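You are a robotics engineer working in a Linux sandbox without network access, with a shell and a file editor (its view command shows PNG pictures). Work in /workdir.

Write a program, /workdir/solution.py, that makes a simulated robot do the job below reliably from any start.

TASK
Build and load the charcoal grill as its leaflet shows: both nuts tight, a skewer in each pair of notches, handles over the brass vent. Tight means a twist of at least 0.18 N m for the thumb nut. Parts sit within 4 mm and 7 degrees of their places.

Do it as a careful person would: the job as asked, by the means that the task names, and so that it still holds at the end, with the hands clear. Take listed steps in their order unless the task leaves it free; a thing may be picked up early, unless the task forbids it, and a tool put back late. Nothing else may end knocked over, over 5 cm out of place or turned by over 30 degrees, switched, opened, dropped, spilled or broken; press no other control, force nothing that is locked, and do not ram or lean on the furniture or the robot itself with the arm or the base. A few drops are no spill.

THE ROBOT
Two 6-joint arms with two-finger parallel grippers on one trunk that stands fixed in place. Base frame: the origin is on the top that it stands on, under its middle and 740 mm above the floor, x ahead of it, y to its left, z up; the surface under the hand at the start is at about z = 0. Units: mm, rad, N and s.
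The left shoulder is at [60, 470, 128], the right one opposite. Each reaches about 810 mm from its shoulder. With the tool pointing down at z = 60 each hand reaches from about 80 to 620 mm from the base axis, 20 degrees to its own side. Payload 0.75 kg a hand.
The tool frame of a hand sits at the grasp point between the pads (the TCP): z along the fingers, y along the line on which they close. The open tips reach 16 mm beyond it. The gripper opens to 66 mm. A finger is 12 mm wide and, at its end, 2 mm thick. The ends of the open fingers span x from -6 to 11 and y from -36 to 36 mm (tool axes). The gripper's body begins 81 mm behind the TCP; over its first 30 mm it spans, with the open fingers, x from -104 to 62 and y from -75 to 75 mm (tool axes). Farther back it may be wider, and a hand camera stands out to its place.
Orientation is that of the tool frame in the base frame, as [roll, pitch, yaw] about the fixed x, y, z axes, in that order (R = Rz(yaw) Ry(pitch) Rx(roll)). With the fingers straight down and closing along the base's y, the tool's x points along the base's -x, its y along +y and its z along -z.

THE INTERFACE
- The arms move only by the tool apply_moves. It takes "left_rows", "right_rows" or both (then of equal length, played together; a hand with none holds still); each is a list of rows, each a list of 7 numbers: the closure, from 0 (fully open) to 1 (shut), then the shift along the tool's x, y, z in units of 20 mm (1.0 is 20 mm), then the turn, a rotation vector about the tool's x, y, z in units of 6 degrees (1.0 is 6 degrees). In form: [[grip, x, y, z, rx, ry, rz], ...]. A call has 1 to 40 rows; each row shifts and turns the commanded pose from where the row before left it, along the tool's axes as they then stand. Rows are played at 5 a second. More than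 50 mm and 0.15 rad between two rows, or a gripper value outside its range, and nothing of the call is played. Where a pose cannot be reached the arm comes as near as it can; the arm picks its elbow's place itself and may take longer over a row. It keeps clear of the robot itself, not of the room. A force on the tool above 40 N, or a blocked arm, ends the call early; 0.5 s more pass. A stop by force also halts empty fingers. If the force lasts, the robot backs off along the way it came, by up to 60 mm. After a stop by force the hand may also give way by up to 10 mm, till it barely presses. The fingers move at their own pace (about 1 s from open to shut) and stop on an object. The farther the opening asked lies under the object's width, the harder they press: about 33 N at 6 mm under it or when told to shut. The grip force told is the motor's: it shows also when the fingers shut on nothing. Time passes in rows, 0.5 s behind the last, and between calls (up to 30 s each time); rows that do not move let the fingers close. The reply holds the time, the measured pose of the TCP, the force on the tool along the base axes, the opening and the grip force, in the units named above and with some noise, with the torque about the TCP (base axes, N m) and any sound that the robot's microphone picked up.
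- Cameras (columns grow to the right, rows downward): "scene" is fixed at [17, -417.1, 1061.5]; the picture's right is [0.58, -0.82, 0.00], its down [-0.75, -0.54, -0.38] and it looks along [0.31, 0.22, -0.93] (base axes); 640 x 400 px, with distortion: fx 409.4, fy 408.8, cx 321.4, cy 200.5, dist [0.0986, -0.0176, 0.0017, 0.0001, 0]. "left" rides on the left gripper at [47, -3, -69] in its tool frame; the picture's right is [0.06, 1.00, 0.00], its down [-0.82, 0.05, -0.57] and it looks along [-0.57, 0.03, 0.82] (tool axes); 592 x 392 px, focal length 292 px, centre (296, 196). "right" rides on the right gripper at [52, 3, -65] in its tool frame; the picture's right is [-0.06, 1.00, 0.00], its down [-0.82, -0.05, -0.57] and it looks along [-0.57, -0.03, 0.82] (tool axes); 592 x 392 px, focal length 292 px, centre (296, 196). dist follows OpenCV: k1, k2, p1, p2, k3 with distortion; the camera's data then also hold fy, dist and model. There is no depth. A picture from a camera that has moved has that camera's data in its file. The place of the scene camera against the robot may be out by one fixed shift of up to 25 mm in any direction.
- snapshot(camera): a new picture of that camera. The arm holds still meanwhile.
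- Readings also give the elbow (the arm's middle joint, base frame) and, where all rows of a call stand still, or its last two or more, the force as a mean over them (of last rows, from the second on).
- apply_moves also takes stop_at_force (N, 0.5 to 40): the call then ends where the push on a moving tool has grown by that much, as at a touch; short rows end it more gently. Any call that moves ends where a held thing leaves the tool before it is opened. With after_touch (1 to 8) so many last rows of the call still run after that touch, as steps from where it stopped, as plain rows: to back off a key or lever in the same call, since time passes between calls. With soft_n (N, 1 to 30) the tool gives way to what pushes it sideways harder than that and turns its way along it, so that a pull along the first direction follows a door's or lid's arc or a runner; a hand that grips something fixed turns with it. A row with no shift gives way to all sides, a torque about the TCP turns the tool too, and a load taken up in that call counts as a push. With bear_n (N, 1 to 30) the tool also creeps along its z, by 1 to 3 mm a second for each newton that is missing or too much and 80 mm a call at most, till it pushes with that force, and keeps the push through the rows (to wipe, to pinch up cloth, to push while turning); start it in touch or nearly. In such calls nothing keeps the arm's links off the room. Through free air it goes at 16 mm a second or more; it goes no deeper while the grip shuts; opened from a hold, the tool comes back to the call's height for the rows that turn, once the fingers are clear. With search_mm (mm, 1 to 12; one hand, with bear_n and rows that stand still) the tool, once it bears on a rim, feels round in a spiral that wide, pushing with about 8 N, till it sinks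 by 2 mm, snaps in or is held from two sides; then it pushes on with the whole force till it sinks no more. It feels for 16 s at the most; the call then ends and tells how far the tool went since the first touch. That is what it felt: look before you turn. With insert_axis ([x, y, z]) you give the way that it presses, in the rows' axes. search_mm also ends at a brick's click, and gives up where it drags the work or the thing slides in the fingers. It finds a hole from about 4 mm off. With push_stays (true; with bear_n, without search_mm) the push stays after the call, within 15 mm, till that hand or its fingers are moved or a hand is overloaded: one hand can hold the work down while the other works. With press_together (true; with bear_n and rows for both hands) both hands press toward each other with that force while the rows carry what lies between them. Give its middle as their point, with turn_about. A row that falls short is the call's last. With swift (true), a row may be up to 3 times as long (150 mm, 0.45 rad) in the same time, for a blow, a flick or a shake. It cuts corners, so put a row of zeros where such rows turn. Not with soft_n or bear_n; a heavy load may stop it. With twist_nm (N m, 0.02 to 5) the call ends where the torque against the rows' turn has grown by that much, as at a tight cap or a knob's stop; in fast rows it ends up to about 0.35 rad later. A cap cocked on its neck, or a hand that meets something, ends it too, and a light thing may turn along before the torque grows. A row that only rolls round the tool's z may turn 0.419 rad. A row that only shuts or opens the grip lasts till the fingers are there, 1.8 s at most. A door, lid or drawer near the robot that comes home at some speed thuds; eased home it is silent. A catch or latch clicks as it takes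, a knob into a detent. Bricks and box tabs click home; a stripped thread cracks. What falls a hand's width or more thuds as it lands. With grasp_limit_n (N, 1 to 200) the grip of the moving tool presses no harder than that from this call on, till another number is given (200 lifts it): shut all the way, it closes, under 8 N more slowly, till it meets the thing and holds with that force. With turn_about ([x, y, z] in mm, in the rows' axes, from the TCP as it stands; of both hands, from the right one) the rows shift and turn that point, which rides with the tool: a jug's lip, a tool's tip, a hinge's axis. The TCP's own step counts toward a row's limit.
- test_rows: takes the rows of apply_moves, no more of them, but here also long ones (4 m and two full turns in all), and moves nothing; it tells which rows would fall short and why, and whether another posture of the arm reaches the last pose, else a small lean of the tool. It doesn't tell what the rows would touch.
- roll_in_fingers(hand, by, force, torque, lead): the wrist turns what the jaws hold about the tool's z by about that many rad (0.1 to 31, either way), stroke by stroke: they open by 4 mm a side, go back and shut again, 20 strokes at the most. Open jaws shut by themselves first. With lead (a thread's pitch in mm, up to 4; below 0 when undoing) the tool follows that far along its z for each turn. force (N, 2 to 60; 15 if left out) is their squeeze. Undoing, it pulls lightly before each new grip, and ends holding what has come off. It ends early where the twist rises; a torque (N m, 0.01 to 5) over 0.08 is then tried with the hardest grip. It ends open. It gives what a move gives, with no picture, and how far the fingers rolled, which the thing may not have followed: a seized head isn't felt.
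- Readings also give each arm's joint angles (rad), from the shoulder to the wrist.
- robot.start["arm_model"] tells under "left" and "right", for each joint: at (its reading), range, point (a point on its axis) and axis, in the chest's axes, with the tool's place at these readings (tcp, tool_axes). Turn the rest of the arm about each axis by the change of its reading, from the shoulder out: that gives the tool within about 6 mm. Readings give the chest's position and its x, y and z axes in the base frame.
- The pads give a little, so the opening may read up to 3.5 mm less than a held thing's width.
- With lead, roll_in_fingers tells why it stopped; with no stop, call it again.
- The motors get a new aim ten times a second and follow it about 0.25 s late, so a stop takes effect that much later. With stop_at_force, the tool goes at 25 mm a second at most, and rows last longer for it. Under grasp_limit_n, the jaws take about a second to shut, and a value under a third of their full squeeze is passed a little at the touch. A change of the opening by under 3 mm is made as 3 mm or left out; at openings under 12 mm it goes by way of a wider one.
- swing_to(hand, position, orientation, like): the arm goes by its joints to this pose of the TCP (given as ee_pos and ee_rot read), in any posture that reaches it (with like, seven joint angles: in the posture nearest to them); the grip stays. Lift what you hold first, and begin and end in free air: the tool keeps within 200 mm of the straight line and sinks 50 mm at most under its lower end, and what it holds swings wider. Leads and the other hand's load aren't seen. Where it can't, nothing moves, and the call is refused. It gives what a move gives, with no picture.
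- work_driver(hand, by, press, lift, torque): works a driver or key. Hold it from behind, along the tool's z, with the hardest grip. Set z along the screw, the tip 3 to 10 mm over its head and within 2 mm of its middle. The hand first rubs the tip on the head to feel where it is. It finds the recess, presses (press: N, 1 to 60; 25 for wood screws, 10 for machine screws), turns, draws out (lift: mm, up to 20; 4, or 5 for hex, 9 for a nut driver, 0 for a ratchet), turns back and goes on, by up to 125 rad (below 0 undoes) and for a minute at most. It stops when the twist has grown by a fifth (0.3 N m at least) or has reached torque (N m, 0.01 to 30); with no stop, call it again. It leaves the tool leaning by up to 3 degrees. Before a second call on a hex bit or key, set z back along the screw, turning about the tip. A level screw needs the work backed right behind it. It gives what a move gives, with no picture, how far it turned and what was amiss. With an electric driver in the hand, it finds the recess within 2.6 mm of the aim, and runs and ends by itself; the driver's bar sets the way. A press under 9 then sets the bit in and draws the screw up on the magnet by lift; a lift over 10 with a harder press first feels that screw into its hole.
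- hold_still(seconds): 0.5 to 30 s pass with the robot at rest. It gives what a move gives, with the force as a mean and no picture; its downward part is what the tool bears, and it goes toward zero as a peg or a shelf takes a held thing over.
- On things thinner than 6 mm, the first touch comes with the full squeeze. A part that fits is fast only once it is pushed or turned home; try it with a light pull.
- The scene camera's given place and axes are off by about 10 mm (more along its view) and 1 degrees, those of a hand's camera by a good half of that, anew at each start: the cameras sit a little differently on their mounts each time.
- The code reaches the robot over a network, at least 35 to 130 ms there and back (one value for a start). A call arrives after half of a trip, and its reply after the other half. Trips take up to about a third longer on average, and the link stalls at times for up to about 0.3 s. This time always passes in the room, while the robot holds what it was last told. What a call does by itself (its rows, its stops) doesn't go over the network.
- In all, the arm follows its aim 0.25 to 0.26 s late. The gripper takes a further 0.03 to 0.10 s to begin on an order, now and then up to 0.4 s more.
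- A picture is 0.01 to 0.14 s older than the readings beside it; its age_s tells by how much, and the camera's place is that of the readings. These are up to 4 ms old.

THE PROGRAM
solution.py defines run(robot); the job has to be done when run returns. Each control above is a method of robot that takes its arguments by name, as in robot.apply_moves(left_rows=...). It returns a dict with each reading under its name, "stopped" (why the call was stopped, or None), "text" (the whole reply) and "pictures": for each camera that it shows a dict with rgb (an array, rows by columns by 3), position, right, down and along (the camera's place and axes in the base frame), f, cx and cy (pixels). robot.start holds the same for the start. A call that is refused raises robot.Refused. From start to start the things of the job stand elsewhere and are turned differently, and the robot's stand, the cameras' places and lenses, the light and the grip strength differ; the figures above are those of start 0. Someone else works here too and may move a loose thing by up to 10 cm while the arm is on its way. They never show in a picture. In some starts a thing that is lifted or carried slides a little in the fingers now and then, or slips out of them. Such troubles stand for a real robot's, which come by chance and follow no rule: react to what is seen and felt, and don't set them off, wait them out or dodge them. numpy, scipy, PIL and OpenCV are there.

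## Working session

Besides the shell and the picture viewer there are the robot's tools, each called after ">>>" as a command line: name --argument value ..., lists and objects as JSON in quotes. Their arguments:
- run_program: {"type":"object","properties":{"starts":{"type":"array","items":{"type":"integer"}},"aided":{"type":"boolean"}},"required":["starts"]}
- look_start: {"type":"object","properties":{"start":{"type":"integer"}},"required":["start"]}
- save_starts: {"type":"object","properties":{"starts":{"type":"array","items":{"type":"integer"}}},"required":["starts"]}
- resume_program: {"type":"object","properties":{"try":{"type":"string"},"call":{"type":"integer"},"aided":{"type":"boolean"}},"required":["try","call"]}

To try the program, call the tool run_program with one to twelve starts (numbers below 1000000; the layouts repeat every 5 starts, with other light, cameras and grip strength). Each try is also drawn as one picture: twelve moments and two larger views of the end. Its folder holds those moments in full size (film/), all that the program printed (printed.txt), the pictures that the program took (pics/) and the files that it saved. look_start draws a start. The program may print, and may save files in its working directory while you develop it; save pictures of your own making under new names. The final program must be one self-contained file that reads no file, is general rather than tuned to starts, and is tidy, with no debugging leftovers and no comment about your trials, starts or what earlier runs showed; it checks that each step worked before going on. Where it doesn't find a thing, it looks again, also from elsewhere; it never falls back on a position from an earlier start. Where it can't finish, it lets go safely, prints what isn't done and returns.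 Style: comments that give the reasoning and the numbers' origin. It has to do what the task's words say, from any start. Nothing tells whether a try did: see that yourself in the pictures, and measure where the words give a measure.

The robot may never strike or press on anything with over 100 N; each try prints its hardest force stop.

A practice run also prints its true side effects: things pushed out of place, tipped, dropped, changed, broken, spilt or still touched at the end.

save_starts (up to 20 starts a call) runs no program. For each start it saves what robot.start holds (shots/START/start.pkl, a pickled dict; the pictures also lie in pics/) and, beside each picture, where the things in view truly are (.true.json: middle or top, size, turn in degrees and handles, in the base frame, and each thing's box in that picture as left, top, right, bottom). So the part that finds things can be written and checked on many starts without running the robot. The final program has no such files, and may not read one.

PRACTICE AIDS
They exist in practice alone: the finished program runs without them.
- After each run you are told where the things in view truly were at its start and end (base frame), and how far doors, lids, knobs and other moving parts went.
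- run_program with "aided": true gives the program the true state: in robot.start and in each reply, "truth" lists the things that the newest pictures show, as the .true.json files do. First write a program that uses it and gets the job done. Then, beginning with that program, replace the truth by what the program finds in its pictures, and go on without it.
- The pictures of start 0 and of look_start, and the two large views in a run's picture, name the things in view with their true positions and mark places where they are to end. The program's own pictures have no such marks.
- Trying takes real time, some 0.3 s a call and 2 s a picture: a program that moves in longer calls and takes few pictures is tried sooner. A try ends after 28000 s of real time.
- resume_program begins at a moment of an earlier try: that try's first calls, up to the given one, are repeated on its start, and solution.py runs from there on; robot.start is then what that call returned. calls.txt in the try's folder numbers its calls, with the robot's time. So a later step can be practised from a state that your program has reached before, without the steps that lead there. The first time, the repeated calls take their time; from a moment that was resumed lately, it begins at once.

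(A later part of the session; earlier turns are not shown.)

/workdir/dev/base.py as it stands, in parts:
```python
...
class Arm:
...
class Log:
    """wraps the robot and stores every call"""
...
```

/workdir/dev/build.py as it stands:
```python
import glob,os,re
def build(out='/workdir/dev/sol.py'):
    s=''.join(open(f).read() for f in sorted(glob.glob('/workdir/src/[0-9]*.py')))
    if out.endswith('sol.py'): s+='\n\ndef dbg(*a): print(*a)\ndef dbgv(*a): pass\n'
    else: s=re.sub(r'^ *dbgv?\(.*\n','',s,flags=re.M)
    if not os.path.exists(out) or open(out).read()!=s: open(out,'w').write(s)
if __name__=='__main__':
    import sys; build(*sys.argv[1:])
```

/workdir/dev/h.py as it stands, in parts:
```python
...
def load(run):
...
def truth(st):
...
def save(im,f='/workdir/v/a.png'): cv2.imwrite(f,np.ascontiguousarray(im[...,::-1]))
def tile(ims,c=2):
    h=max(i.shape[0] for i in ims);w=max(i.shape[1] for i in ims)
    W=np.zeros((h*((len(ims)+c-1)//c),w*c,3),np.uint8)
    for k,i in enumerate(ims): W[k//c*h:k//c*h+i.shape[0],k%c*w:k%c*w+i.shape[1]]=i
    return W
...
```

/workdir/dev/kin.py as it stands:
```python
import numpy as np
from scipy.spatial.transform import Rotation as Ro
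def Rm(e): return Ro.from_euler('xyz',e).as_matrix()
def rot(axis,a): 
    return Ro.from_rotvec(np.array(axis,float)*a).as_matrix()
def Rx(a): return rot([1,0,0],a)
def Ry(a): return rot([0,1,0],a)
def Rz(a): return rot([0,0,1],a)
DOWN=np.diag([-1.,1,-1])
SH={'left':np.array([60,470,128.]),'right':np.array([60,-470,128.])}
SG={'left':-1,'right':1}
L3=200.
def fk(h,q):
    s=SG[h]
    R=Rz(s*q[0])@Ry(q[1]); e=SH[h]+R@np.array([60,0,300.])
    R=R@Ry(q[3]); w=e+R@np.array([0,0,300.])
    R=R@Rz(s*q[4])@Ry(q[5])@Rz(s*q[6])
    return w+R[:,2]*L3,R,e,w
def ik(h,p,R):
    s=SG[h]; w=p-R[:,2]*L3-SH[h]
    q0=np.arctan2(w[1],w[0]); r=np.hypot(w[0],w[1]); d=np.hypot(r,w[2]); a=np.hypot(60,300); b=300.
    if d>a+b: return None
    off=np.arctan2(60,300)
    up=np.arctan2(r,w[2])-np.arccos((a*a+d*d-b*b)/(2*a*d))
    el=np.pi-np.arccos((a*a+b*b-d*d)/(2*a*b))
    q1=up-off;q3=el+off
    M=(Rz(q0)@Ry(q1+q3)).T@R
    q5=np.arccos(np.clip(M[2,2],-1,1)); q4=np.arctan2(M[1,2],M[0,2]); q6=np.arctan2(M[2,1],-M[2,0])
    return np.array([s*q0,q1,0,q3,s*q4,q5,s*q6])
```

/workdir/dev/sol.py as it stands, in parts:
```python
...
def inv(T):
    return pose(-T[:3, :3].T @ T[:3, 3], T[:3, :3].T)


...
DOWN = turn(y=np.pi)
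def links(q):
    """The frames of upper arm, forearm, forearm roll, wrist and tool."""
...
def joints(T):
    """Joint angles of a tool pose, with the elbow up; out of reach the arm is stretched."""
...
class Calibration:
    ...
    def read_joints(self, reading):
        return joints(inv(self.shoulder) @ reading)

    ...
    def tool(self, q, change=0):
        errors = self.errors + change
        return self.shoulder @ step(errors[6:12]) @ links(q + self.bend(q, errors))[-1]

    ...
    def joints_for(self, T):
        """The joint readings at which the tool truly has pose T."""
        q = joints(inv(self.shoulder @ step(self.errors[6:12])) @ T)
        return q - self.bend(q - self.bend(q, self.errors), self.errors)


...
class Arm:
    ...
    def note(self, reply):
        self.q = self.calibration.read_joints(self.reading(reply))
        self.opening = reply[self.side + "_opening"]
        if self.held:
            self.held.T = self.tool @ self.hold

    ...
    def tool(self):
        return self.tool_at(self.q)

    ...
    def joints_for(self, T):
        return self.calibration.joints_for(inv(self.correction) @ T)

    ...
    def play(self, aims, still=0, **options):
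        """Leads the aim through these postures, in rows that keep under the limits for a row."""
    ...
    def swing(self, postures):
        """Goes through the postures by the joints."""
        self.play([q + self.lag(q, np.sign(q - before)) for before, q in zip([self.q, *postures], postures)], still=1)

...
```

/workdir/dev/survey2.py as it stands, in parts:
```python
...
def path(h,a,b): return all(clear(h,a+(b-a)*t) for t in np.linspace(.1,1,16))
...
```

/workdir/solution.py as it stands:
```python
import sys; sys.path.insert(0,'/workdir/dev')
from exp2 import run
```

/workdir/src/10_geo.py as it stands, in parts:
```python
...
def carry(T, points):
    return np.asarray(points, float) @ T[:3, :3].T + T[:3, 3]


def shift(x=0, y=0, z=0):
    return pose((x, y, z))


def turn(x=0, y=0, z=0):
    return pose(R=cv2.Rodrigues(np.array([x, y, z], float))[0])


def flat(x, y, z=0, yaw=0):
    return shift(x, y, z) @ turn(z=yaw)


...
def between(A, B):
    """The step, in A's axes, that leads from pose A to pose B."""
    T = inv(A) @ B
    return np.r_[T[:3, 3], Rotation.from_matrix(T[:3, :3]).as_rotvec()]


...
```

```bash
cd /workdir && head -40 runs/011_start20/printed.txt
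```

```text
['time_s: 4.0']
lag [-1.95  7.69 -7.57  3.02  9.25  0.16]
swing [ 0.36 -0.63  0.8  -0.03 -0.29 -0.03]
goal
   glide [ 0.7 -0.6  0.2] [-0.   0.1 -0. ] [ 2.  -0.8  1.6  0.7 -2.7  2.5] [-1. -1.  1. -1. -1. -1.]
   glide [-0.9  0.3 -0.6] [ 0.1 -0.  -0. ] [-3.2  1.  -3.4  1.4  3.2 -2.8] [ 1. -1.  1.  1. -1.  1.]
   glide [0.1 0.7 0.3] [ 0.1 -0.1 -0.1] [-1.  -0.2  1.2  0.4  1.5  1.5] [-1.  1. -1.  1.  1. -1.]
   glide [-0.  -1.  -0.1] [-0.1  0.2  0.1] [ 1.1 -0.2 -0.2  0.6 -3.9 -1.4] [-1. -0.  1.  1.  1.  1.]
goal
   glide [ 1.6 -0.   1.6] [0.  0.  0.1] [ 3.4 -1.7  7.7  0.4 -5.8  1. ] [ 1. -1. -1.  1.  1.  1.]
   glide [0.1 0.3 1.4] [ 0.1 -0.2 -0. ] [ 0.2  2.7  1.4 -0.6  0.2  0.9] [ 1. -1.  1.  1. -1.  1.]
   glide [-0.4 -0.8  0.1] [ 0.3  0.1 -0. ] [-2.7  3.7 -4.3  5.9  1.7 -3.1] [ 0.  1.  1. -1.  0.  1.]
   glide [-1.4  0.3 -1.3] [-0.2  0.  -0.1] [-1.7 -0.1 -4.2 -3.2  2.5  0.4] [-1.  1. -1.  1.  1. -1.]
goal
   glide [-0.1  0.8 -1.6] [-0.2  0.1 -0.1] [-0.2 -5.1  1.3 -2.2  0.3  1.8] [ 1.  1. -1. -1.  1.  1.]
   glide [ 0.6  0.3 -0.1] [ 0.1  0.1 -0.1] [-0.3 -2.5  3.   2.4 -1.4  1.9] [-0. -1.  1. -1.  0.  1.]
   glide [0.6 0.2 0.3] [0.2 0.1 0.3] [-1.  -1.4  2.9  4.2 -1.5 -6.1] [-0. -1.  1.  1. -1.  1.]
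   glide [-0.2  0.2 -0.6] [-0.  -0.   0.3] [-0.4 -0.6 -1.2 -0.4  1.6 -4.8] [-1. -1.  1.  1. -1. -1.]
goal
   glide [0.8 0.3 1.2] [ 0.2 -0.2 -0.4] [0.4 1.3 2.4 1.6 0.8 6.7] [-1.  1. -1. -1. -1. -1.]
   glide [-0.   0.   0.2] [ 0.  -0.1 -0.3] [ 0.2  1.4 -1.2 -0.5  1.8  5.9] [1. 1. 1. 1. 1. 1.]
goal
   glide [ 0.5 -0.3  1.4] [0.3 0.  0.1] [-0.6  2.2  1.9  3.9 -1.7 -3.6] [-1. -1.  1. -1.  1. -1.]
   glide [ 1.  -0.3 -0.4] [0. 0. 0.] [ 2.2 -1.1  0.1  0.5  1.3  1.7] [-1.  1.  1.  1. -1. -1.]
   glide [ 0.7 -0.6  0. ] [0. 0. 0.] [ 2.1  0.5 -0.6  0.5  0.4  1.6] [ 1. -1.  0.  1.  1.  1.]
   glide [ 0.3 -0.2  0.9] [0. 0. 0.] [ 0.6  0.7  2.2  0.5 -2.6  0.1] [ 1.  1. -1.  1.  1.  1.]
goal
   glide [0.6 0.4 0.7] [ 0.1 -0.2  0. ] [ 0.6  0.3  2.1 -0.2  1.   0.3] [ 1.  1.  0.  1. -1.  1.]
   glide [-0.7 -0.7 -1. ] [-0.2  0.3 -0. ] [-0.3 -1.4 -1.5 -0.4 -3.3  0.3] [ 1.  0.  1. -0.  1.  0.]
   glide [-0.6 -0.3  0.1] [0.1 0.2 0. ] [-2.5  0.9 -0.6  3.  -1.9 -3.4] [-0. -1. -1. -1. -1.  0.]
   glide [0.4 0.4 0.8] [ 0.2 -0.3 -0. ] [-0.1  2.6 -0.5  0.4  4.1  0.4] [-1.  1. -1.  1. -1. -1.]
goal
   glide [-0.   0.3  2.7] [0.  0.  0.1] [-0.7  1.3  7.4  0.5 -8.5 -2.2] [ 1. -1.  1.  1. -1.  1.]
   glide [-0.  -0.  -1.9] [ 0. -0. -0.] [-0.3 -1.  -5.3  0.5  6.5  0.2] [-1.  1.  1.  1. -1. -1.]
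   glide [0.2 0.5 1. ] [ 0.1 -0.2  0.1] [ 0.   1.9  1.  -0.7  1.4 -1.2] [-0. -1. -1.  1.  1.  0.]
   glide [-0.2 -0.8 -0.7] [-0.1  0.1  0. ] [ 1.   0.5 -3.1 -0.3  0.   0.6] [ 0.  1.  1. -1.  1. -1.]
goal
   glide [ 0.3 -0.8 -0.3] [0.  0.3 0. ] [ 0.3 -1.2  0.5  3.  -3.4 -0.7] [ 1. -1. -1. -0.  1.  1.]
   glide [ 0.1 -0.1 -0.9] [0.1 0.1 0.1] [-0.9 -1.  -1.8  2.5  1.9 -3.8] [ 0. -1.  1.  1. -1. -1.]
   glide [ 0.2 -0.2 -0.5] [-0.1 -0.   0. ] [ 1.4 -0.6 -0.9 -1.4  0.7  1.3] [-1. -1. -1.  1.  1. -1.]
```

```bash
cd /workdir && cat > dev/exp3.py <<'E'
import sys; sys.path.insert(0,'/workdir/dev')
from h import *
from base import Log
def run(robot):
    robot=Log(robot);R=Arm(robot,'right');L=Arm(robot,'left')
    L.swing([L.joints_for(shift(330,380,280)@DOWN)])
    T=flat(270,-150,180,1.5)@DOWN
    R.swing([R.joints_for(T)])
    o=robot.swing_to(hand='right',position=T[:3,3].tolist(),orientation=Rotation.from_matrix(T[:3,:3]).as_euler('xyz').tolist());R.note(o);R.aim=T
    a0=R.calibration.read_joints(T);E=np.eye(6);D=[]
    def rec(tag,a): D.append((tag,a.copy(),R.q.copy(),robot.log[-1][2]['right_joint angles'],robot.log[-1][2]['right_ft_force'],robot.log[-1][2]['right_wrist_torque']))
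    hw=np.array([2.2,10,9,2.8,5,3])/1000
    for j in range(6):
        # centre all joints
        R.play([a0+3*hw],1);R.play([a0-hw],1);R.play([a0+E[1]*.014,a0]);rec(('c',j),a0)
        a=a0.copy()
        for s in [1]*10+[-1]*16+[1]*12:
            a=a+s*E[j]*hw[j]/3.5
            R.play([a-(s if j==1 else 1)*E[1]*.009-(s if j==2 else 1 if j!=1 else s)*E[2]*.006,a]);rec(('s',j),a)
    for amp in (.005,.01,.02,.04):
      for j in range(6):
        a=a0.copy()
        for s in (1,1,-1,-1):
            a=a+s*E[j]*amp;R.play([a]);rec(('b',j),a)
    pickle.dump(D,open('D.pkl','wb'))
E
sed -i 's/exp2/exp3/' solution.py
```

```text
(no output)
```

>>> run_program --starts '[20]'

```text
start 20: the program ran to its end; ended at 323 s after 345 calls; force stops 0; side effects: none; picture: runs/012_start20/film.png
truly, at the start (base frame, mm): grill case middle [248.0, -140.0, 53.0], turned -90.0 degrees; long firebrick middle [273.0, 31.0, 39.0], turned 4.0 degrees; long firebrick middle [275.0, 89.0, 39.0], turned -18.0 degrees; long firebrick middle [412.0, 37.0, 39.0], turned -14.0 degrees; long firebrick middle [407.0, 101.0, 39.0], turned -6.0 degrees; short firebrick middle [211.0, 144.0, 39.0], turned 6.0 degrees; short firebrick middle [367.0, 154.0, 39.0], turned -2.0 degrees; fire grate middle [491.0, -469.0, 9.0], turned -76.0 degrees; charcoal log middle [483.0, -41.0, 13.0], turned 0.0 degrees; charcoal log middle [383.0, -89.0, 13.0], turned -1.0 degrees; charcoal log middle [482.0, -241.0, 13.0], turned 0.0 degrees; brick clamp middle [262.0, 220.0, 14.0], turned -80.0 degrees; brick clamp middle [425.0, 244.0, 14.0], turned -118.0 degrees; skewer rest middle [339.0, -194.0, 10.0], turned -91.0 degrees; skewer rest middle [437.0, -115.0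, 10.0], turned -94.0 degrees; tuna skewer middle [254.0, -392.0, 15.0], turned -65.0 degrees
truly, at the end (base frame, mm): grill case middle [248.0, -140.0, 53.0], turned -90.0 degrees; long firebrick middle [273.0, 31.0, 39.0], turned 4.0 degrees; long firebrick middle [275.0, 89.0, 39.0], turned -18.0 degrees; long firebrick middle [412.0, 37.0, 39.0], turned -14.0 degrees; long firebrick middle [407.0, 101.0, 39.0], turned -6.0 degrees; short firebrick middle [211.0, 144.0, 39.0], turned 6.0 degrees; short firebrick middle [367.0, 154.0, 39.0], turned -2.0 degrees; fire grate middle [491.0, -469.0, 9.0], turned -76.0 degrees; charcoal log middle [483.0, -41.0, 13.0], turned 0.0 degrees; charcoal log middle [383.0, -89.0, 13.0], turned -1.0 degrees; charcoal log middle [482.0, -241.0, 13.0], turned 0.0 degrees; brick clamp middle [262.0, 220.0, 14.0], turned -80.0 degrees; brick clamp middle [425.0, 244.0, 14.0], turned -118.0 degrees; skewer rest middle [339.0, -194.0, 10.0], turned -91.0 degrees; skewer rest middle [437.0, -115.0, 10.0], turned -94.0 degrees; tuna skewer middle [254.0, -392.0, 15.0], turned -65.0 degrees
```

```bash
cd /workdir && cat > dev/a3.py <<'E'
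from h import *
D=pickle.load(open('/workdir/runs/012_start20/D.pkl','rb'));a0=D[0][1]
ims=[]
cols=[(255,80,80),(80,255,80),(80,160,255),(255,255,0),(255,0,255),(0,255,255)]
for j in range(6):
    S=[d for d in D if d[0][1]==j and d[0][0] in 'cs'];A=np.array([d[1]-a0 for d in S])*1000;Q=np.array([d[2]-S[0][2] for d in S])*1000
    print(j,(S[0][1]-S[0][2])*1000)
    im=np.zeros((300,420,3),np.uint8);sc=130/np.abs(A).max()
    for g in range(-30,31,5): cv2.line(im,(0,int(150-g*sc)),(420,int(150-g*sc)),(50,50,50))
    def pl(y,c,w=1): cv2.polylines(im,[np.c_[np.arange(len(y))*10+10,150-y*sc].astype(np.int32)],False,c,w,cv2.LINE_AA)
    pl(A[:,j],(255,255,255))
    for k in range(6): pl(Q[:,k],cols[k],2 if k==j else 1)
    ims.append(im)
save(tile(ims,3))
E
python dev/a3.py
```

```text
0 [  2.17 -14.07  -9.55   3.08   4.69   0.23]
1 [  3.29 -17.56  -6.69   2.75   3.97   3.38]
2 [  4.2   -9.89 -19.73   3.62   9.82   2.16]
3 [  1.44 -14.65 -10.17   7.27   4.76   2.88]
4 [  2.87  -9.25 -15.48   5.33   5.91  -0.4 ]
5 [  1.08 -14.02 -11.96   4.05   7.57   4.99]
```

View /workdir/v/a.png

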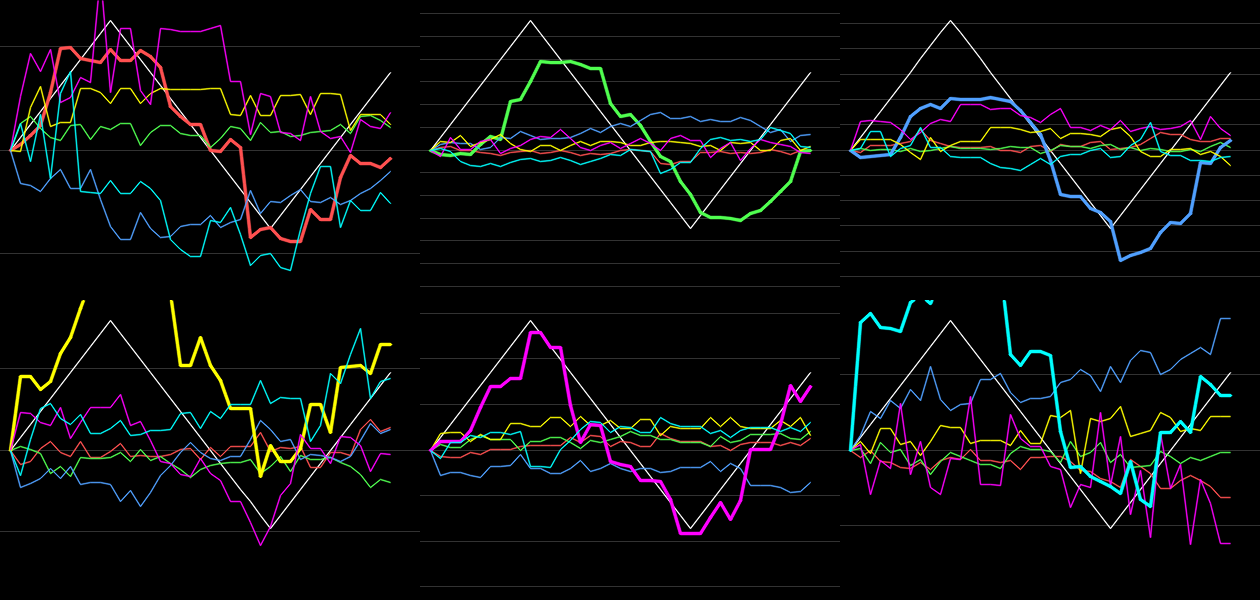

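```bash
cd /workdir && cat > dev/a4.py <<'E'
from h import *
np.set_printoptions(precision=1)
D=pickle.load(open('/workdir/runs/012_start20/D.pkl','rb'));a0=D[0][1]
def tau(d):
    q=d[2];T=links(q)[-1];J=np.array([between(T,links(q+1e-4*e)[-1])/1e-4 for e in np.eye(6)])
    return J[:,:3]@(T[:3,:3].T@d[4])/1000+J[:,3:]@(T[:3,:3].T@d[5])
S=[d for d in D if d[0]==('s',0)]
for d in S[8:26]: print((d[1]-a0)[0].round(4)*1000,(d[2]-a0)*1000,np.round(d[3],3),(tau(d)*10).round())
p=None
for d in D:
    if d[0][0]=='b' and d[0][1] in(0,1,4):
        j=d[0][1];print(j,((d[1]-a0)[j]*1000).round(),'dq',(d[2]-p[2])*1000,'lag',((d[1]-d[2])[j]*1000).round(1),tau(d)[j].round(2))
    p=d
E
python dev/a4.py
```

```text
5.7 [ 2.1 15.2  7.2 -0.3  3.9 -2.3] [ 1.   0.1  0.   1.6 -0.   1.4 -0.5] [ 2.  8. 10.  1.  2.  0.]
6.3 [ 2.7 15.1  5.9 -0.8 -1.9 -1.7] [ 1.   0.1  0.   1.6 -0.   1.4 -0.5] [-3.  3. -5. -1. -5. -0.]
5.7 [ 2.2 15.4  5.2 -0.1  1.2 -2.3] [ 1.   0.1  0.   1.6 -0.   1.4 -0.5] [-1.  3.  5. -1.  0. -0.]
5.0 [ 2.2 15.4  5.2 -0.1  1.2 -2.3] [ 1.   0.1  0.   1.6 -0.   1.4 -0.5] [ 1. -2. -9.  0. -6.  0.]
4.4 [ 2.6 14.3  6.5 -0.8 -1.8 -1.8] [ 1.   0.1  0.   1.6 -0.   1.4 -0.5] [ 1.  2.  2. -0. -0. -0.]
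3.8 [ 2.4 14.9  5.7 -0.4 -2.5 -2.1] [ 1.   0.1  0.   1.6 -0.   1.4 -0.5] [ 2. -3. -8.  1. -5. -0.]
3.1 [ 1.8 15.3  5.3 -0.1  1.2 -2.7] [ 1.   0.1  0.   1.6 -0.   1.4 -0.5] [ 1.  1.  2.  1. -1. -0.]
2.5 [-0.1 15.2  5.3 -0.1  1.2 -4.5] [ 1.   0.1  0.   1.6 -0.   1.4 -0.5] [ 0.  5.  5.  0.  0. -0.]
1.9 [-0.6 14.9  5.8 -0.1  1.1 -5. ] [ 1.   0.1  0.   1.6 -0.   1.4 -0.5] [-0.  6.  4. -1. -2. -0.]
1.3 [-0.9 14.8  5.9 -0.2  1.  -5.4] [ 1.   0.1  0.   1.6 -0.   1.4 -0.5] [-2. -1. -7. -1. -5.  0.]
0.6 [-0.9 14.8  5.9 -0.2  1.  -5.4] [ 1.   0.1  0.   1.6 -0.   1.4 -0.5] [ 2.  0. -5.  1. -5.  0.]
0.0 [-2.2 14.2  6.4 -0.1  1.2 -3.6] [ 1.   0.1  0.   1.6 -0.   1.4 -0.5] [ 0.  6. 11.  0.  3.  0.]
-0.6 [-2.2 14.6  5.8 -0.1  1.3 -3.7] [ 1.   0.1  0.   1.6 -0.   1.4 -0.5] [-1.  1.  2. -1.  1.  0.]
-1.3 [-1.7 15.2  6.  -1.4 -1.4 -3. ] [ 1.   0.1  0.   1.6 -0.   1.4 -0.5] [  4.  -2. -10.   2.  -7.   0.]
-1.9 [-2.  15.1  6.2 -1.4 -1.4 -4.3] [ 1.   0.1  0.   1.6 -0.   1.4 -0.5] [ 0. -2. -8. -0. -5.  0.]
-2.5 [-6.4 14.5  7.6 -0.4 -4.  -5.8] [ 1.   0.1  0.   1.6 -0.   1.4 -0.5] [  1.  -3. -10.   1.  -7.  -0.]
-3.1 [-6.  15.4  6.5 -1.4 -2.  -5.3] [ 1.   0.1  0.   1.6 -0.   1.4 -0.5] [ -1.  -2. -15.  -1.  -9.   0.]
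-3.8 [-5.9 14.9  7.1 -1.4 -2.1 -5.2] [ 1.   0.1  0.   1.6 -0.   1.4 -0.5] [-1.  0. -6. -1. -4. -0.]
0 5.0 dq [ 0.2 -0.1  0.5 -0.3  1.8 -6.7] lag 9.0 0.02
0 10.0 dq [ 5.3  0.3 -0.  -1.   3.7  4.5] lag 8.7 0.24
0 5.0 dq [ 0.4 -0.4  0.2  0.   0.2  0.4] lag 3.3 0.09
0 0.0 dq [-3.1 -0.6  0.5  0.5 -0.7  1.8] lag 1.4 -0.08
1 5.0 dq [-2.1 -0.7  0.5  0.9 -1.6 -2.3] lag -7.4 0.23
1 10.0 dq [-0.2  0.2 -0.2 -0.   0.1 -0.2] lag -2.6 0.35
1 5.0 dq [0. 0. 0. 0. 0. 0.] lag -7.6 0.27
1 0.0 dq [ 0.4  0.6 -0.8 -1.3 -1.6  0.5] lag -13.2 0.18
4 5.0 dq [ 0.7 -0.5  0.3 -1.7 -0.8  0.9] lag 12.4 -0.14
4 10.0 dq [-0.5  0.3 -0.4  0.7  2.8 -0.6] lag 14.6 -0.55
4 5.0 dq [ 0.2 -0.2  0.2  0.  -0.1  0.2] lag 9.7 -0.2
4 0.0 dq [ 0.3 -0.2  0.2 -0.8 -2.7  0.4] lag 7.4 -0.4
0 10.0 dq [ 9.5  1.  -1.3 -5.5  1.8  1.3] lag 6.0 -0.03
0 20.0 dq [ 7.9 -0.9  1.9  1.8  0.   0.7] lag 8.1 0.08
0 10.0 dq [-0.4 -0.4  0.5  1.  -1.8 -1.6] lag -1.4 0.17
0 0.0 dq [-13.8  -0.2  -0.4  -0.1   0.6  -3.8] lag 2.4 0.21
1 10.0 dq [-0.   1.1 -2.2 -1.7  0.1  4.2] lag -4.0 -0.01
1 20.0 dq [-0.8  6.4  1.3  1.  -1.3 -0.9] lag -0.4 -0.3
1 10.0 dq [ 0.5  1.4 -0.1 -1.   0.5  0.7] lag -11.8 -0.08
1 0.0 dq [ 0.1 -0.4  0.6  0.  -0.1  0.1] lag -21.3 0.51
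4 10.0 dq [ 0.7  0.2 -0.8 -6.2  7.4  1.7] lag 13.0 -0.38
4 20.0 dq [-0.3 -0.4  0.5 -0.1 10.2 -0.1] lag 12.8 -0.31
4 10.0 dq [ 0.1  0.2 -0.9  0.   0.7  0.1] lag 2.1 -0.08
4 0.0 dq [ -0.4  -0.1   0.    1.2 -14.2  -0.8] lag 6.3 -0.64
0 20.0 dq [18.5 -0.2  0.2  0.4 -0.9 -3.5] lag 6.0 -0.33
0 40.0 dq [19.3  0.4 -0.1  0.5  1.1  2.3] lag 6.7 0.11
0 20.0 dq [-12.9   0.7  -1.6  -1.9  -0.1  -2.6] lag -0.5 -0.01
0 0.0 dq [-26.8  -4.    2.7   3.8  -5.7  -8.5] lag 6.3 -0.23
1 20.0 dq [ 0.2  3.  -0.9 -0.8 -0.4  6.4] lag -0.2 -0.1
1 40.0 dq [ 0.1 20.4  0.8 -2.1  0.7 -0.2] lag -0.5 -0.59
1 20.0 dq [-0.4  0.9  0.6  2.2  0.9  1.3] lag -21.4 0.84
1 0.0 dq [  1.4 -18.4  -0.9  -2.2   0.9   1.4] lag -23.0 0.93
4 20.0 dq [-0.   0.4 -0.9 -2.6 15.1 -0.4] lag 14.2 -0.57
4 40.0 dq [-0.1  0.4 -0.4 -0.8 15.5  0.4] lag 18.6 -0.79
4 20.0 dq [ 0.3 -0.3  0.4 -3.6 -7.9  1.7] lag 6.6 -0.56
4 0.0 dq [ -0.8  -0.1  -0.4   1.8 -19.1  -1.3] lag 5.6 -0.13
0 40.0 dq [40.7  0.8 -0.8 -0.1 -0.1 -2.3] lag 2.9 -0.34
0 80.0 dq [37.7  1.2 -0.9  0.9  0.2  1.5] lag 5.2 0.13
0 40.0 dq [-34.9  -0.7  -0.1  -1.    0.3  -2.7] lag 0.1 0.21
0 0.0 dq [-37.   -1.4   2.5  -1.6  -2.    6.2] lag -2.9 0.43
1 40.0 dq [-3.9 22.6 -0.7  2.9 -2.9 -6. ] lag 0.6 -0.15
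1 80.0 dq [-2.2 40.6 -0.7  1.3  0.  -3.2] lag 0.0 -0.6
1 40.0 dq [  0.9 -12.9  -0.7  -0.7   2.9   0.6] lag -27.0 1.15
1 0.0 dq [  0.  -45.1   1.3  -0.3  -2.3  -1.1] lag -21.9 0.39
4 40.0 dq [ 0.5  0.8 -2.2 -0.9 35.4  0.3] lag 12.9 -0.5
4 80.0 dq [-0.6 -0.6  1.2  1.  35.7 -1.4] lag 17.2 -0.55
4 40.0 dq [ -0.9   0.6  -1.8  -0.2 -26.5   0.1] lag 3.7 -0.19
4 0.0 dq [  1.8  -0.6   0.5  -2.6 -41.7   2.3] lag 5.4 -0.17
```

```bash
cd /workdir && cat > dev/exp3.py <<'E'
import sys; sys.path.insert(0,'/workdir/dev')
from h import *
from base import Log
def run(robot):
    np.set_printoptions(precision=1)
    robot=Log(robot);R=Arm(robot,'right');L=Arm(robot,'left')
    L.swing([L.joints_for(shift(330,380,280)@DOWN)])
    T=flat(270,-150,180,1.5)@DOWN
    R.swing([R.joints_for(T)])
    o=robot.swing_to(hand='right',position=T[:3,3].tolist(),orientation=Rotation.from_matrix(T[:3,:3]).as_euler('xyz').tolist());R.note(o);R.aim=T
    J=R.calibration.read_joints;f=open('out.txt','w')
    def rep(tag,T): print(tag,R.tool[:3,3]-T[:3,3],between(T,R.tool)[3:]*1000,(J(T)-R.q)*1000,robot.log[-1][2]['right_ft_force'],file=f,flush=True)
    for zs in ([20,10,0],[20,15,10,5,0],[20,12,9,6,3,0],[20,10,6,4,3,2,1,.5,0]):
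        for k in range(4):
            R.play([J(shift(z=z)@T) for z in zs],2);rep(zs[-2],T)
    for x in [0,.4,.8,1.2,1.6,2,2.4,2,1.6,1.2,.8,.4,0,-.4,-.8]:
        U=shift(x=x)@T;R.play([J(shift(z=z)@U) for z in (15,10,5,0)],2);rep(('x',x),U)
    for x in [0,2,4,6,8,10,8,6,4,2,0]:
        U=T@turn(z=x/1000);R.play([J(shift(z=z)@U) for z in (15,10,5,0)],2);rep(('r',x),U)
E
```

```text
(no output)
```

>>> run_program --starts '[20]'

```text
start 20: the program ran to its end; ended at 88 s after 45 calls; force stops 0; side effects: none; picture: runs/013_start20/film.png
truly, at the start (base frame, mm): grill case middle [248.0, -140.0, 53.0], turned -90.0 degrees; long firebrick middle [273.0, 31.0, 39.0], turned 4.0 degrees; long firebrick middle [275.0, 89.0, 39.0], turned -18.0 degrees; long firebrick middle [412.0, 37.0, 39.0], turned -14.0 degrees; long firebrick middle [407.0, 101.0, 39.0], turned -6.0 degrees; short firebrick middle [211.0, 144.0, 39.0], turned 6.0 degrees; short firebrick middle [367.0, 154.0, 39.0], turned -2.0 degrees; fire grate middle [491.0, -469.0, 9.0], turned -76.0 degrees; charcoal log middle [483.0, -41.0, 13.0], turned 0.0 degrees; charcoal log middle [383.0, -89.0, 13.0], turned -1.0 degrees; charcoal log middle [482.0, -241.0, 13.0], turned 0.0 degrees; brick clamp middle [262.0, 220.0, 14.0], turned -80.0 degrees; brick clamp middle [425.0, 244.0, 14.0], turned -118.0 degrees; skewer rest middle [339.0, -194.0, 10.0], turned -91.0 degrees; skewer rest middle [437.0, -115.0, 10.0], turned -94.0 degrees; tuna skewer middle [254.0, -392.0, 15.0], turned -65.0 degrees
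truly, at the end (base frame, mm): grill case middle [248.0, -140.0, 53.0], turned -90.0 degrees; long firebrick middle [273.0, 31.0, 39.0], turned 4.0 degrees; long firebrick middle [275.0, 89.0, 39.0], turned -18.0 degrees; long firebrick middle [412.0, 37.0, 39.0], turned -14.0 degrees; long firebrick middle [407.0, 101.0, 39.0], turned -6.0 degrees; short firebrick middle [211.0, 144.0, 39.0], turned 6.0 degrees; short firebrick middle [367.0, 154.0, 39.0], turned -2.0 degrees; fire grate middle [491.0, -469.0, 9.0], turned -76.0 degrees; charcoal log middle [483.0, -41.0, 13.0], turned 0.0 degrees; charcoal log middle [383.0, -89.0, 13.0], turned -1.0 degrees; charcoal log middle [482.0, -241.0, 13.0], turned 0.0 degrees; brick clamp middle [262.0, 220.0, 14.0], turned -80.0 degrees; brick clamp middle [425.0, 244.0, 14.0], turned -118.0 degrees; skewer rest middle [339.0, -194.0, 10.0], turned -91.0 degrees; skewer rest middle [437.0, -115.0, 10.0], turned -94.0 degrees; tuna skewer middle [254.0, -392.0, 15.0], turned -65.0 degrees
```

```bash
cd /workdir && cat runs/013_start20/out.txt
```

```text
10 [ 0.  -1.3 -2.2] [-1.6  9.  -0.6] [ 0.3 -3.1 -3.4  3.  -2.1  0.4] [0.4, 1.7, 2.1]
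10 [ 0.  -1.3 -2.3] [-1.6  9.  -0.6] [ 0.3 -3.2 -3.7  3.  -1.8  0.4] [0.9, 1.9, 2.1]
10 [ 0.2 -0.7 -1.4] [-0.4  7.  -0.6] [-0.2 -3.2 -0.6  3.1 -2.5 -0. ] [0.3, 1.0, 2.6]
10 [ 0.7 -0.4 -2.3] [-0.4  7.  -0.6] [ 0.5 -5.4 -0.8  3.1 -0.1  0.7] [0.9, -0.1, 2.8]
5 [ 0.1 -1.  -2.4] [-1.6 10.  -0.6] [-0.2 -4.8 -1.9  3.5 -2.8 -0.1] [0.7, 1.7, 2.8]
5 [ 0.4 -0.9 -3.3] [-1.6 10.  -0.6] [ 0.3 -6.  -3.3  3.5 -0.1  0.4] [1.3, 0.3, 1.0]
5 [ 0.1 -1.3 -3.1] [-3.6 12.  -1.6] [ 0.6 -6.1 -2.6  2.8 -3.5  1.8] [1.6, 1.1, 2.3]
5 [ 0.2 -0.8 -2.3] [-1.6 10.  -1.6] [-0.2 -5.5 -0.7  3.5 -3.3  0.8] [0.8, 1.0, 2.2]
3 [ 0.2 -0.8 -2.4] [-1.6 10.  -1.6] [-0.2 -5.5 -1.   3.5 -3.   0.8] [0.4, 1.4, 2.2]
3 [ 0.5 -1.  -2.6] [-1.6 10.  -1.6] [ 0.7 -5.6 -1.6  3.5 -2.3  1.8] [0.6, 1.1, 3.2]
3 [ 0.6 -1.  -2.8] [-1.6 10.  -1.6] [ 0.9 -5.9 -1.9  3.5 -1.7  2. ] [0.7, 0.8, 1.7]
3 [ 0.6 -0.9 -2.6] [-1.6 10.  -1.6] [ 0.8 -6.1 -1.   3.5 -2.5  1.8] [1.5, 1.4, 2.0]
0.5 [ 0.7 -0.7 -2. ] [-1.6  9.  -0.6] [ 1.  -5.9  0.9  3.  -3.6  1.1] [1.3, 0.3, 2.6]
0.5 [ 0.3 -1.4 -3.3] [-1.6 11.  -0.6] [ 0.6 -5.1 -4.6  4.  -0.7  0.6] [1.0, 1.9, 3.4]
0.5 [ 0.2 -1.6 -4.1] [-3.6 12.  -0.6] [ 1.3 -5.9 -6.2  2.8 -0.1  1.5] [-0.4, -0.6, 1.3]
0.5 [ 0.2 -1.2 -3.1] [-1.6 11.  -0.6] [ 0.1 -5.3 -3.6  4.  -1.4  0.1] [1.6, 1.2, 2.6]
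('x', 0) [ 0.4 -1.  -2.8] [-1.6 11.  -0.6] [ 0.2 -6.1 -1.6  4.  -2.7  0.2] [0.1, 1.4, 2.0]
('x', 0.4) [ 0.  -0.8 -2.7] [-1.6 11.  -0.6] [-0.9 -5.9 -1.5  4.  -3.  -0.9] [1.4, 0.8, 2.7]
('x', 0.8) [ 0.6 -1.2 -2.5] [-1.6  9.  -0.6] [ 1.4 -4.6 -2.5  3.1 -1.5  1.6] [0.4, 1.2, 2.7]
('x', 1.2) [ 0.  -1.9 -3.9] [-1.6 10.  -0.6] [ 0.9 -2.9 -9.4  3.6  2.8  1. ] [1.3, 2.2, 2.0]
('x', 1.6) [-0.3 -1.5 -2.7] [-1.6  9.  -0.6] [-0.1 -2.3 -6.2  3.1 -0.2  0.1] [0.6, 1.6, 3.1]
('x', 2) [-0.6 -1.4 -2.2] [-1.6  9.  -0.6] [-0.9 -1.8 -5.2  3.1 -1.7 -0.7] [0.1, 1.4, 2.6]
('x', 2.4) [-0.5 -0.4 -2. ] [ 0.4  7.  -0.6] [-2.5 -2.8 -3.1  3.8  0.  -2.4] [-0.1, 0.1, 3.6]
('x', 2) [ 0.  -0.6 -2.9] [-1.6  9.  -0.6] [-0.7 -5.4 -2.8  3.1 -0.4 -0.6] [1.5, 1.4, 2.5]
('x', 1.6) [-0.3 -1.7 -4.1] [-3.6 12.  -0.6] [ 0.3 -4.8 -7.7  2.8  0.2  0.5] [1.1, 1.5, 2.0]
('x', 1.2) [ 0.1 -1.6 -4. ] [-3.6 12.  -0.6] [ 1.1 -5.7 -6.1  2.8 -0.4  1.2] [1.2, 1.9, 1.5]
('x', 0.8) [ 0.3 -2.  -3.9] [-3.6 14.  -0.6] [ 1.6 -6.1 -5.4  3.8 -2.5  1.6] [1.6, 2.8, 2.6]
('x', 0.4) [ 0.5 -2.3 -5.1] [-3.6 14.  -0.6] [ 2.4 -6.2 -9.2  3.8  1.5  2.5] [1.1, 2.9, 2.3]
('x', 0) [ 0.9 -1.3 -3.6] [-3.6 12.  -0.6] [ 2.4 -7.8 -2.1  2.8 -2.3  2.6] [1.4, 2.2, 3.0]
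('x', -0.4) [ 1.  -1.4 -4. ] [-3.6 14.  -0.6] [ 2.2 -9.  -1.9  3.8 -3.1  2.3] [1.3, 1.9, 2.2]
('x', -0.8) [ 0.6 -0.4 -4.2] [-1.6 11.  -0.6] [-0.2 -8.8 -2.9  4.   1.2 -0.2] [1.5, 1.7, 2.5]
('r', 0) [-0.2 -0.4 -3.7] [-3.6 12.  -0.6] [-1.3 -8.3 -1.8  2.7 -2.1 -1.1] [0.6, 2.4, 2.7]
('r', 2) [-0.6 -1.2 -4.9] [-3.6 14.  -2.6] [-1.5 -7.1 -7.3  3.7  0.5  0.5] [1.9, 2.2, 1.9]
('r', 4) [-0.4 -0.9 -4.9] [-3.6 12.  -4.6] [-1.  -7.2 -7.3  2.7  2.2  3.2] [1.7, 2.6, 2.2]
('r', 6) [-0.3 -0.4 -3.8] [-3.6 12.   0.4] [-1.5 -8.2 -2.3  2.7 -1.8 -2.3] [0.6, 0.7, 2.5]
('r', 8) [-0.3 -0.3 -3.9] [-1.6 10.  -1.6] [-2.  -6.7 -4.5  3.4  1.7 -0.9] [1.6, 1.5, 2.1]
('r', 10) [-0.4 -1.  -4.3] [-3.6 12.  -3.6] [-0.8 -6.6 -6.   2.7  0.4  2.4] [1.1, 0.8, 1.4]
('r', 8) [-0.1 -0.3 -2.7] [-1.6 10.  -1.6] [-1.6 -6.5 -0.7  3.4 -2.3 -0.5] [1.1, 2.0, 2.1]
('r', 6) [ 0.1 -0.7 -3.8] [-1.6 10.  -1.6] [-0.6 -6.3 -4.7  3.5  1.5  0.5] [0.1, -0.3, 3.0]
('r', 4) [ 0.2 -0.6 -3.3] [-1.6 10.   0.4] [-0.5 -6.5 -2.7  3.5 -0.3 -1.4] [1.1, 1.8, 1.9]
('r', 2) [ 0.3 -0.3 -2.8] [-1.6 10.   2.4] [-0.7 -7.3 -0.1  3.5 -2.2 -3.6] [1.0, 0.8, 2.8]
('r', 0) [ 0.2 -0.5 -2.8] [-1.6 11.  -2.6] [-0.9 -7.1 -0.3  4.  -3.   1.1] [0.1, 0.8, 2.4]
```

```bash
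cd /workdir && ls runs/005_start5 runs/00[3467]* | head -40 | tr '\n' ' '; cat > dev/a5.py <<'E'
from h import *
import glob
def g(q0,q1): return (300*np.sin(-q1)+10)*np.sin(q0)+50*abs(np.cos(q0))
for f in sorted(glob.glob('/workdir/runs/*/log.pkl')):
    log=pickle.load(open(f,'rb'));L=[]
    for n,kw,o in log:
        if 'right_joint angles' in o:
            q=o['right_joint angles'];L.append((round(g(*q[:2])),q[0],q[1],[l[:110] for l in o['text'].split('\n') if not l.startswith(('left','right','chest','time'))] if n!='start' else ''))
    print(f);[print('   ',l) for l in sorted(L,key=lambda l:-l[0])[:(8 if '005' in f else 2)]]
for st in range(5):
    c=[b for b in truth(st) if b.kind=='case'][0]
    for p in [(125,0,117),(125,0,150),(63,-84,121),(54,-53,140),(109,0,104)]:
        q=joints(inv(shift(60,-470,128))@shift(*carry(c.T,p))@DOWN);print(q[:2],round(g(*q[:2])),end='; ')
    print()
E
python dev/a5.py; grep -n -i "stop\|leant" runs/005_start5/printed.txt | cut -c1-260 | head
```

```text
runs/003_start0: calls.txt film.png printed.txt solution.py  runs/004_start0: calls.txt film.png printed.txt solution.py  runs/005_start5: calls.txt film.png log.pkl printed.txt solution.py  runs/006_start10: calls.txt film.png printed.txt solution.py  runs/006_start15: calls.txt film.png printed.txt solution.py  runs/006_start5: calls.txt film.png printed.txt solution.py  runs/007_start5: calls.txt film.png /workdir/runs/005_start5/log.pkl
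    (97, 0.848, -0.253, ['the right upper arm leant on something, up to 45 N', 'hardest press of base, trunk or arm so far: 42 N', 'stops so far: 1', 'stopped in row 10 (right hand): the arm was blocked; the commanded pose is now the measured one'])
    (97, 0.85, -0.255, ['the right upper arm leant on something, up to 72 N', 'hardest press of base, trunk or arm so far: 71 N', 'stops so far: 2, the hardest at 95 N', 'stopped in row 3 (right hand): the force on the tool passed its limit at 95 N (the readings are from after the'])
    (96, 0.841, -0.248, ['the right upper arm leant on something, up to 27 N', 'hardest press of base, trunk or arm so far: 71 N', 'stops so far: 2, the hardest at 95 N'])
    (94, 0.574, -0.288, ['the right upper arm leant on something, up to 47 N', 'hardest press of base, trunk or arm so far: 71 N', 'stops so far: 7, the hardest at 95 N', 'stopped in row 8 (right hand): the arm was blocked (upper arm on something outside); the commanded pose is now'])
    (86, 0.236, -0.531, ['the right upper arm leant on something, up to 33 N', 'hardest press of base, trunk or arm so far: 71 N', 'stops so far: 4, the hardest at 95 N', 'stopped in row 7 (right hand): the arm was blocked (upper arm on something outside); the commanded pose is now'])
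    (85, 0.492, -0.262, ['the right forearm leant on something, up to 5 N', 'hardest press of base, trunk or arm so far: 71 N', 'stops so far: 6, the hardest at 95 N'])
    (84, 0.492, -0.248, ['hardest press of base, trunk or arm so far: 71 N', 'stops so far: 6, the hardest at 95 N'])
    (72, 0.962, -0.145, [])
/workdir/runs/008_start5/log.pkl
    (73, 0.314, -0.246, [])
    (73, 0.314, -0.246, [])
/workdir/runs/009_start20/log.pkl
    (71, 0.304, -0.232, [])
    (70, 0.262, -0.255, [])
/workdir/runs/009_start21/log.pkl
    (71, 0.295, -0.232, [])
    (70, 0.25, -0.257, [])
/workdir/runs/009_start22/log.pkl
    (71, 0.304, -0.229, [])
    (70, 0.253, -0.253, [])
/workdir/runs/009_start23/log.pkl
    (71, 0.302, -0.234, [])
    (71, 0.257, -0.26, [])
/workdir/runs/009_start24/log.pkl
    (71, 0.262, -0.258, [])
    (71, 0.298, -0.232, ['the right upper arm leant on something, up to 18 N'])
/workdir/runs/010_start20/log.pkl
    (50, 0.284, 0.009, '')
    (50, 0.284, 0.009, [])
[ 0.83 -0.19] 83; [ 0.83 -0.23] 92; [ 1.2  -0.17] 75; [ 1.12 -0.13] 65; [ 0.87 -0.13] 70; 
[ 0.68 -0.05] 54; [ 0.68 -0.08] 61; [ 1.   -0.15] 74; [ 0.95 -0.08] 58; [ 0.72 -0.01] 46; 
[ 0.82 -0.18] 80; [ 0.82 -0.22] 89; [ 1.17 -0.12] 61; [ 1.08 -0.08] 54; [ 0.85 -0.12] 67; 
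[ 0.73 -0.06] 56; [ 0.73 -0.1 ] 63; [ 1.06 -0.18] 81; [ 1.01 -0.11] 63; [ 0.78 -0.02] 47; 
[ 0.77 -0.22] 88; [ 0.77 -0.26] 96; [ 1.14 -0.17] 76; [ 1.05 -0.13] 68; [ 0.8  -0.16] 76; 
21:right cmd [ 300. -380.  250.] err [  6.1   7.8 -51.6] [-30.16  19.04 -71.09] [-4.3, -1.0, -2.5] None 74.3 ['hardest press of base, trunk or arm so far: 71 N', 'stops so far: 8, the hardest at 95 N']
```

```bash
cd /workdir && cat > dev/a6.py <<'E'
from h import *
np.set_printoptions(precision=3)
for st in (5,20,21,22,23,24):
    D=pickle.load(open(f'/workdir/dev/cal{st}.pkl','rb'))
    try: print(st,D['err']['right'][:12])
    except Exception as e: print(st,type(D),D.keys() if isinstance(D,dict) else len(D))
for st in range(20,25):
    log=pickle.load(open(f'/workdir/runs/009_start{st}/log.pkl','rb'))
    for i,(n,kw,o) in enumerate(log):
        if 'leant' in o['text']:
            for k in (i-2,i-1,i): print(st,k,log[k][0],log[k][2].get('right_joint angles'))
            print([l for l in o['text'].split('\n') if not l.startswith(('left','right','chest','time'))])
E
python dev/a6.py; ls runs/009_start24 | grep -v im_ ; ls runs/013_start20 runs/013_start20/film
```

```text
5 <class 'tuple'> 2
20 [-0.028  0.002 -0.003  0.064  0.013 -0.049 -0.256 -2.485  2.293  0.001  0.004 -0.001]
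21 [-0.005 -0.005  0.006  0.001  0.005 -0.029  1.112  0.126  3.452 -0.006  0.006 -0.   ]
22 [ 0.025  0.002 -0.005 -0.062  0.009  0.02  -0.1    0.595  2.382 -0.009  0.003  0.001]
23 [ 0.008  0.015 -0.007 -0.052  0.001 -0.014  1.598  2.246  4.667 -0.008 -0.007  0.   ]
24 [-0.026  0.002  0.01   0.067 -0.002  0.038 -0.216 -2.65   3.871 -0.001  0.003 -0.001]
24 77 apply_moves [0.023, -0.517, 0.0, 2.026, 0.017, 1.543, -1.6]
24 78 apply_moves [0.024, -0.524, 0.0, 2.033, 0.019, 1.539, -1.606]
24 79 apply_moves [0.298, -0.232, 0.0, 1.709, -0.042, 1.841, 0.681]
['the right upper arm leant on something, up to 18 N']
calls.txt
film
film.png
log.pkl
pics
printed.txt
solution.py
runs/013_start20:
calls.txt
film
film.png
out.txt
pics
printed.txt
solution.py

runs/013_start20/film:
00_0s.png
01_6s.png
02_18s.png
03_24s.png
04_36s.png
05_41s.png
06_52s.png
07_57s.png
08_68s.png
09_73s.png
10_84s.png
11_88s.png
```

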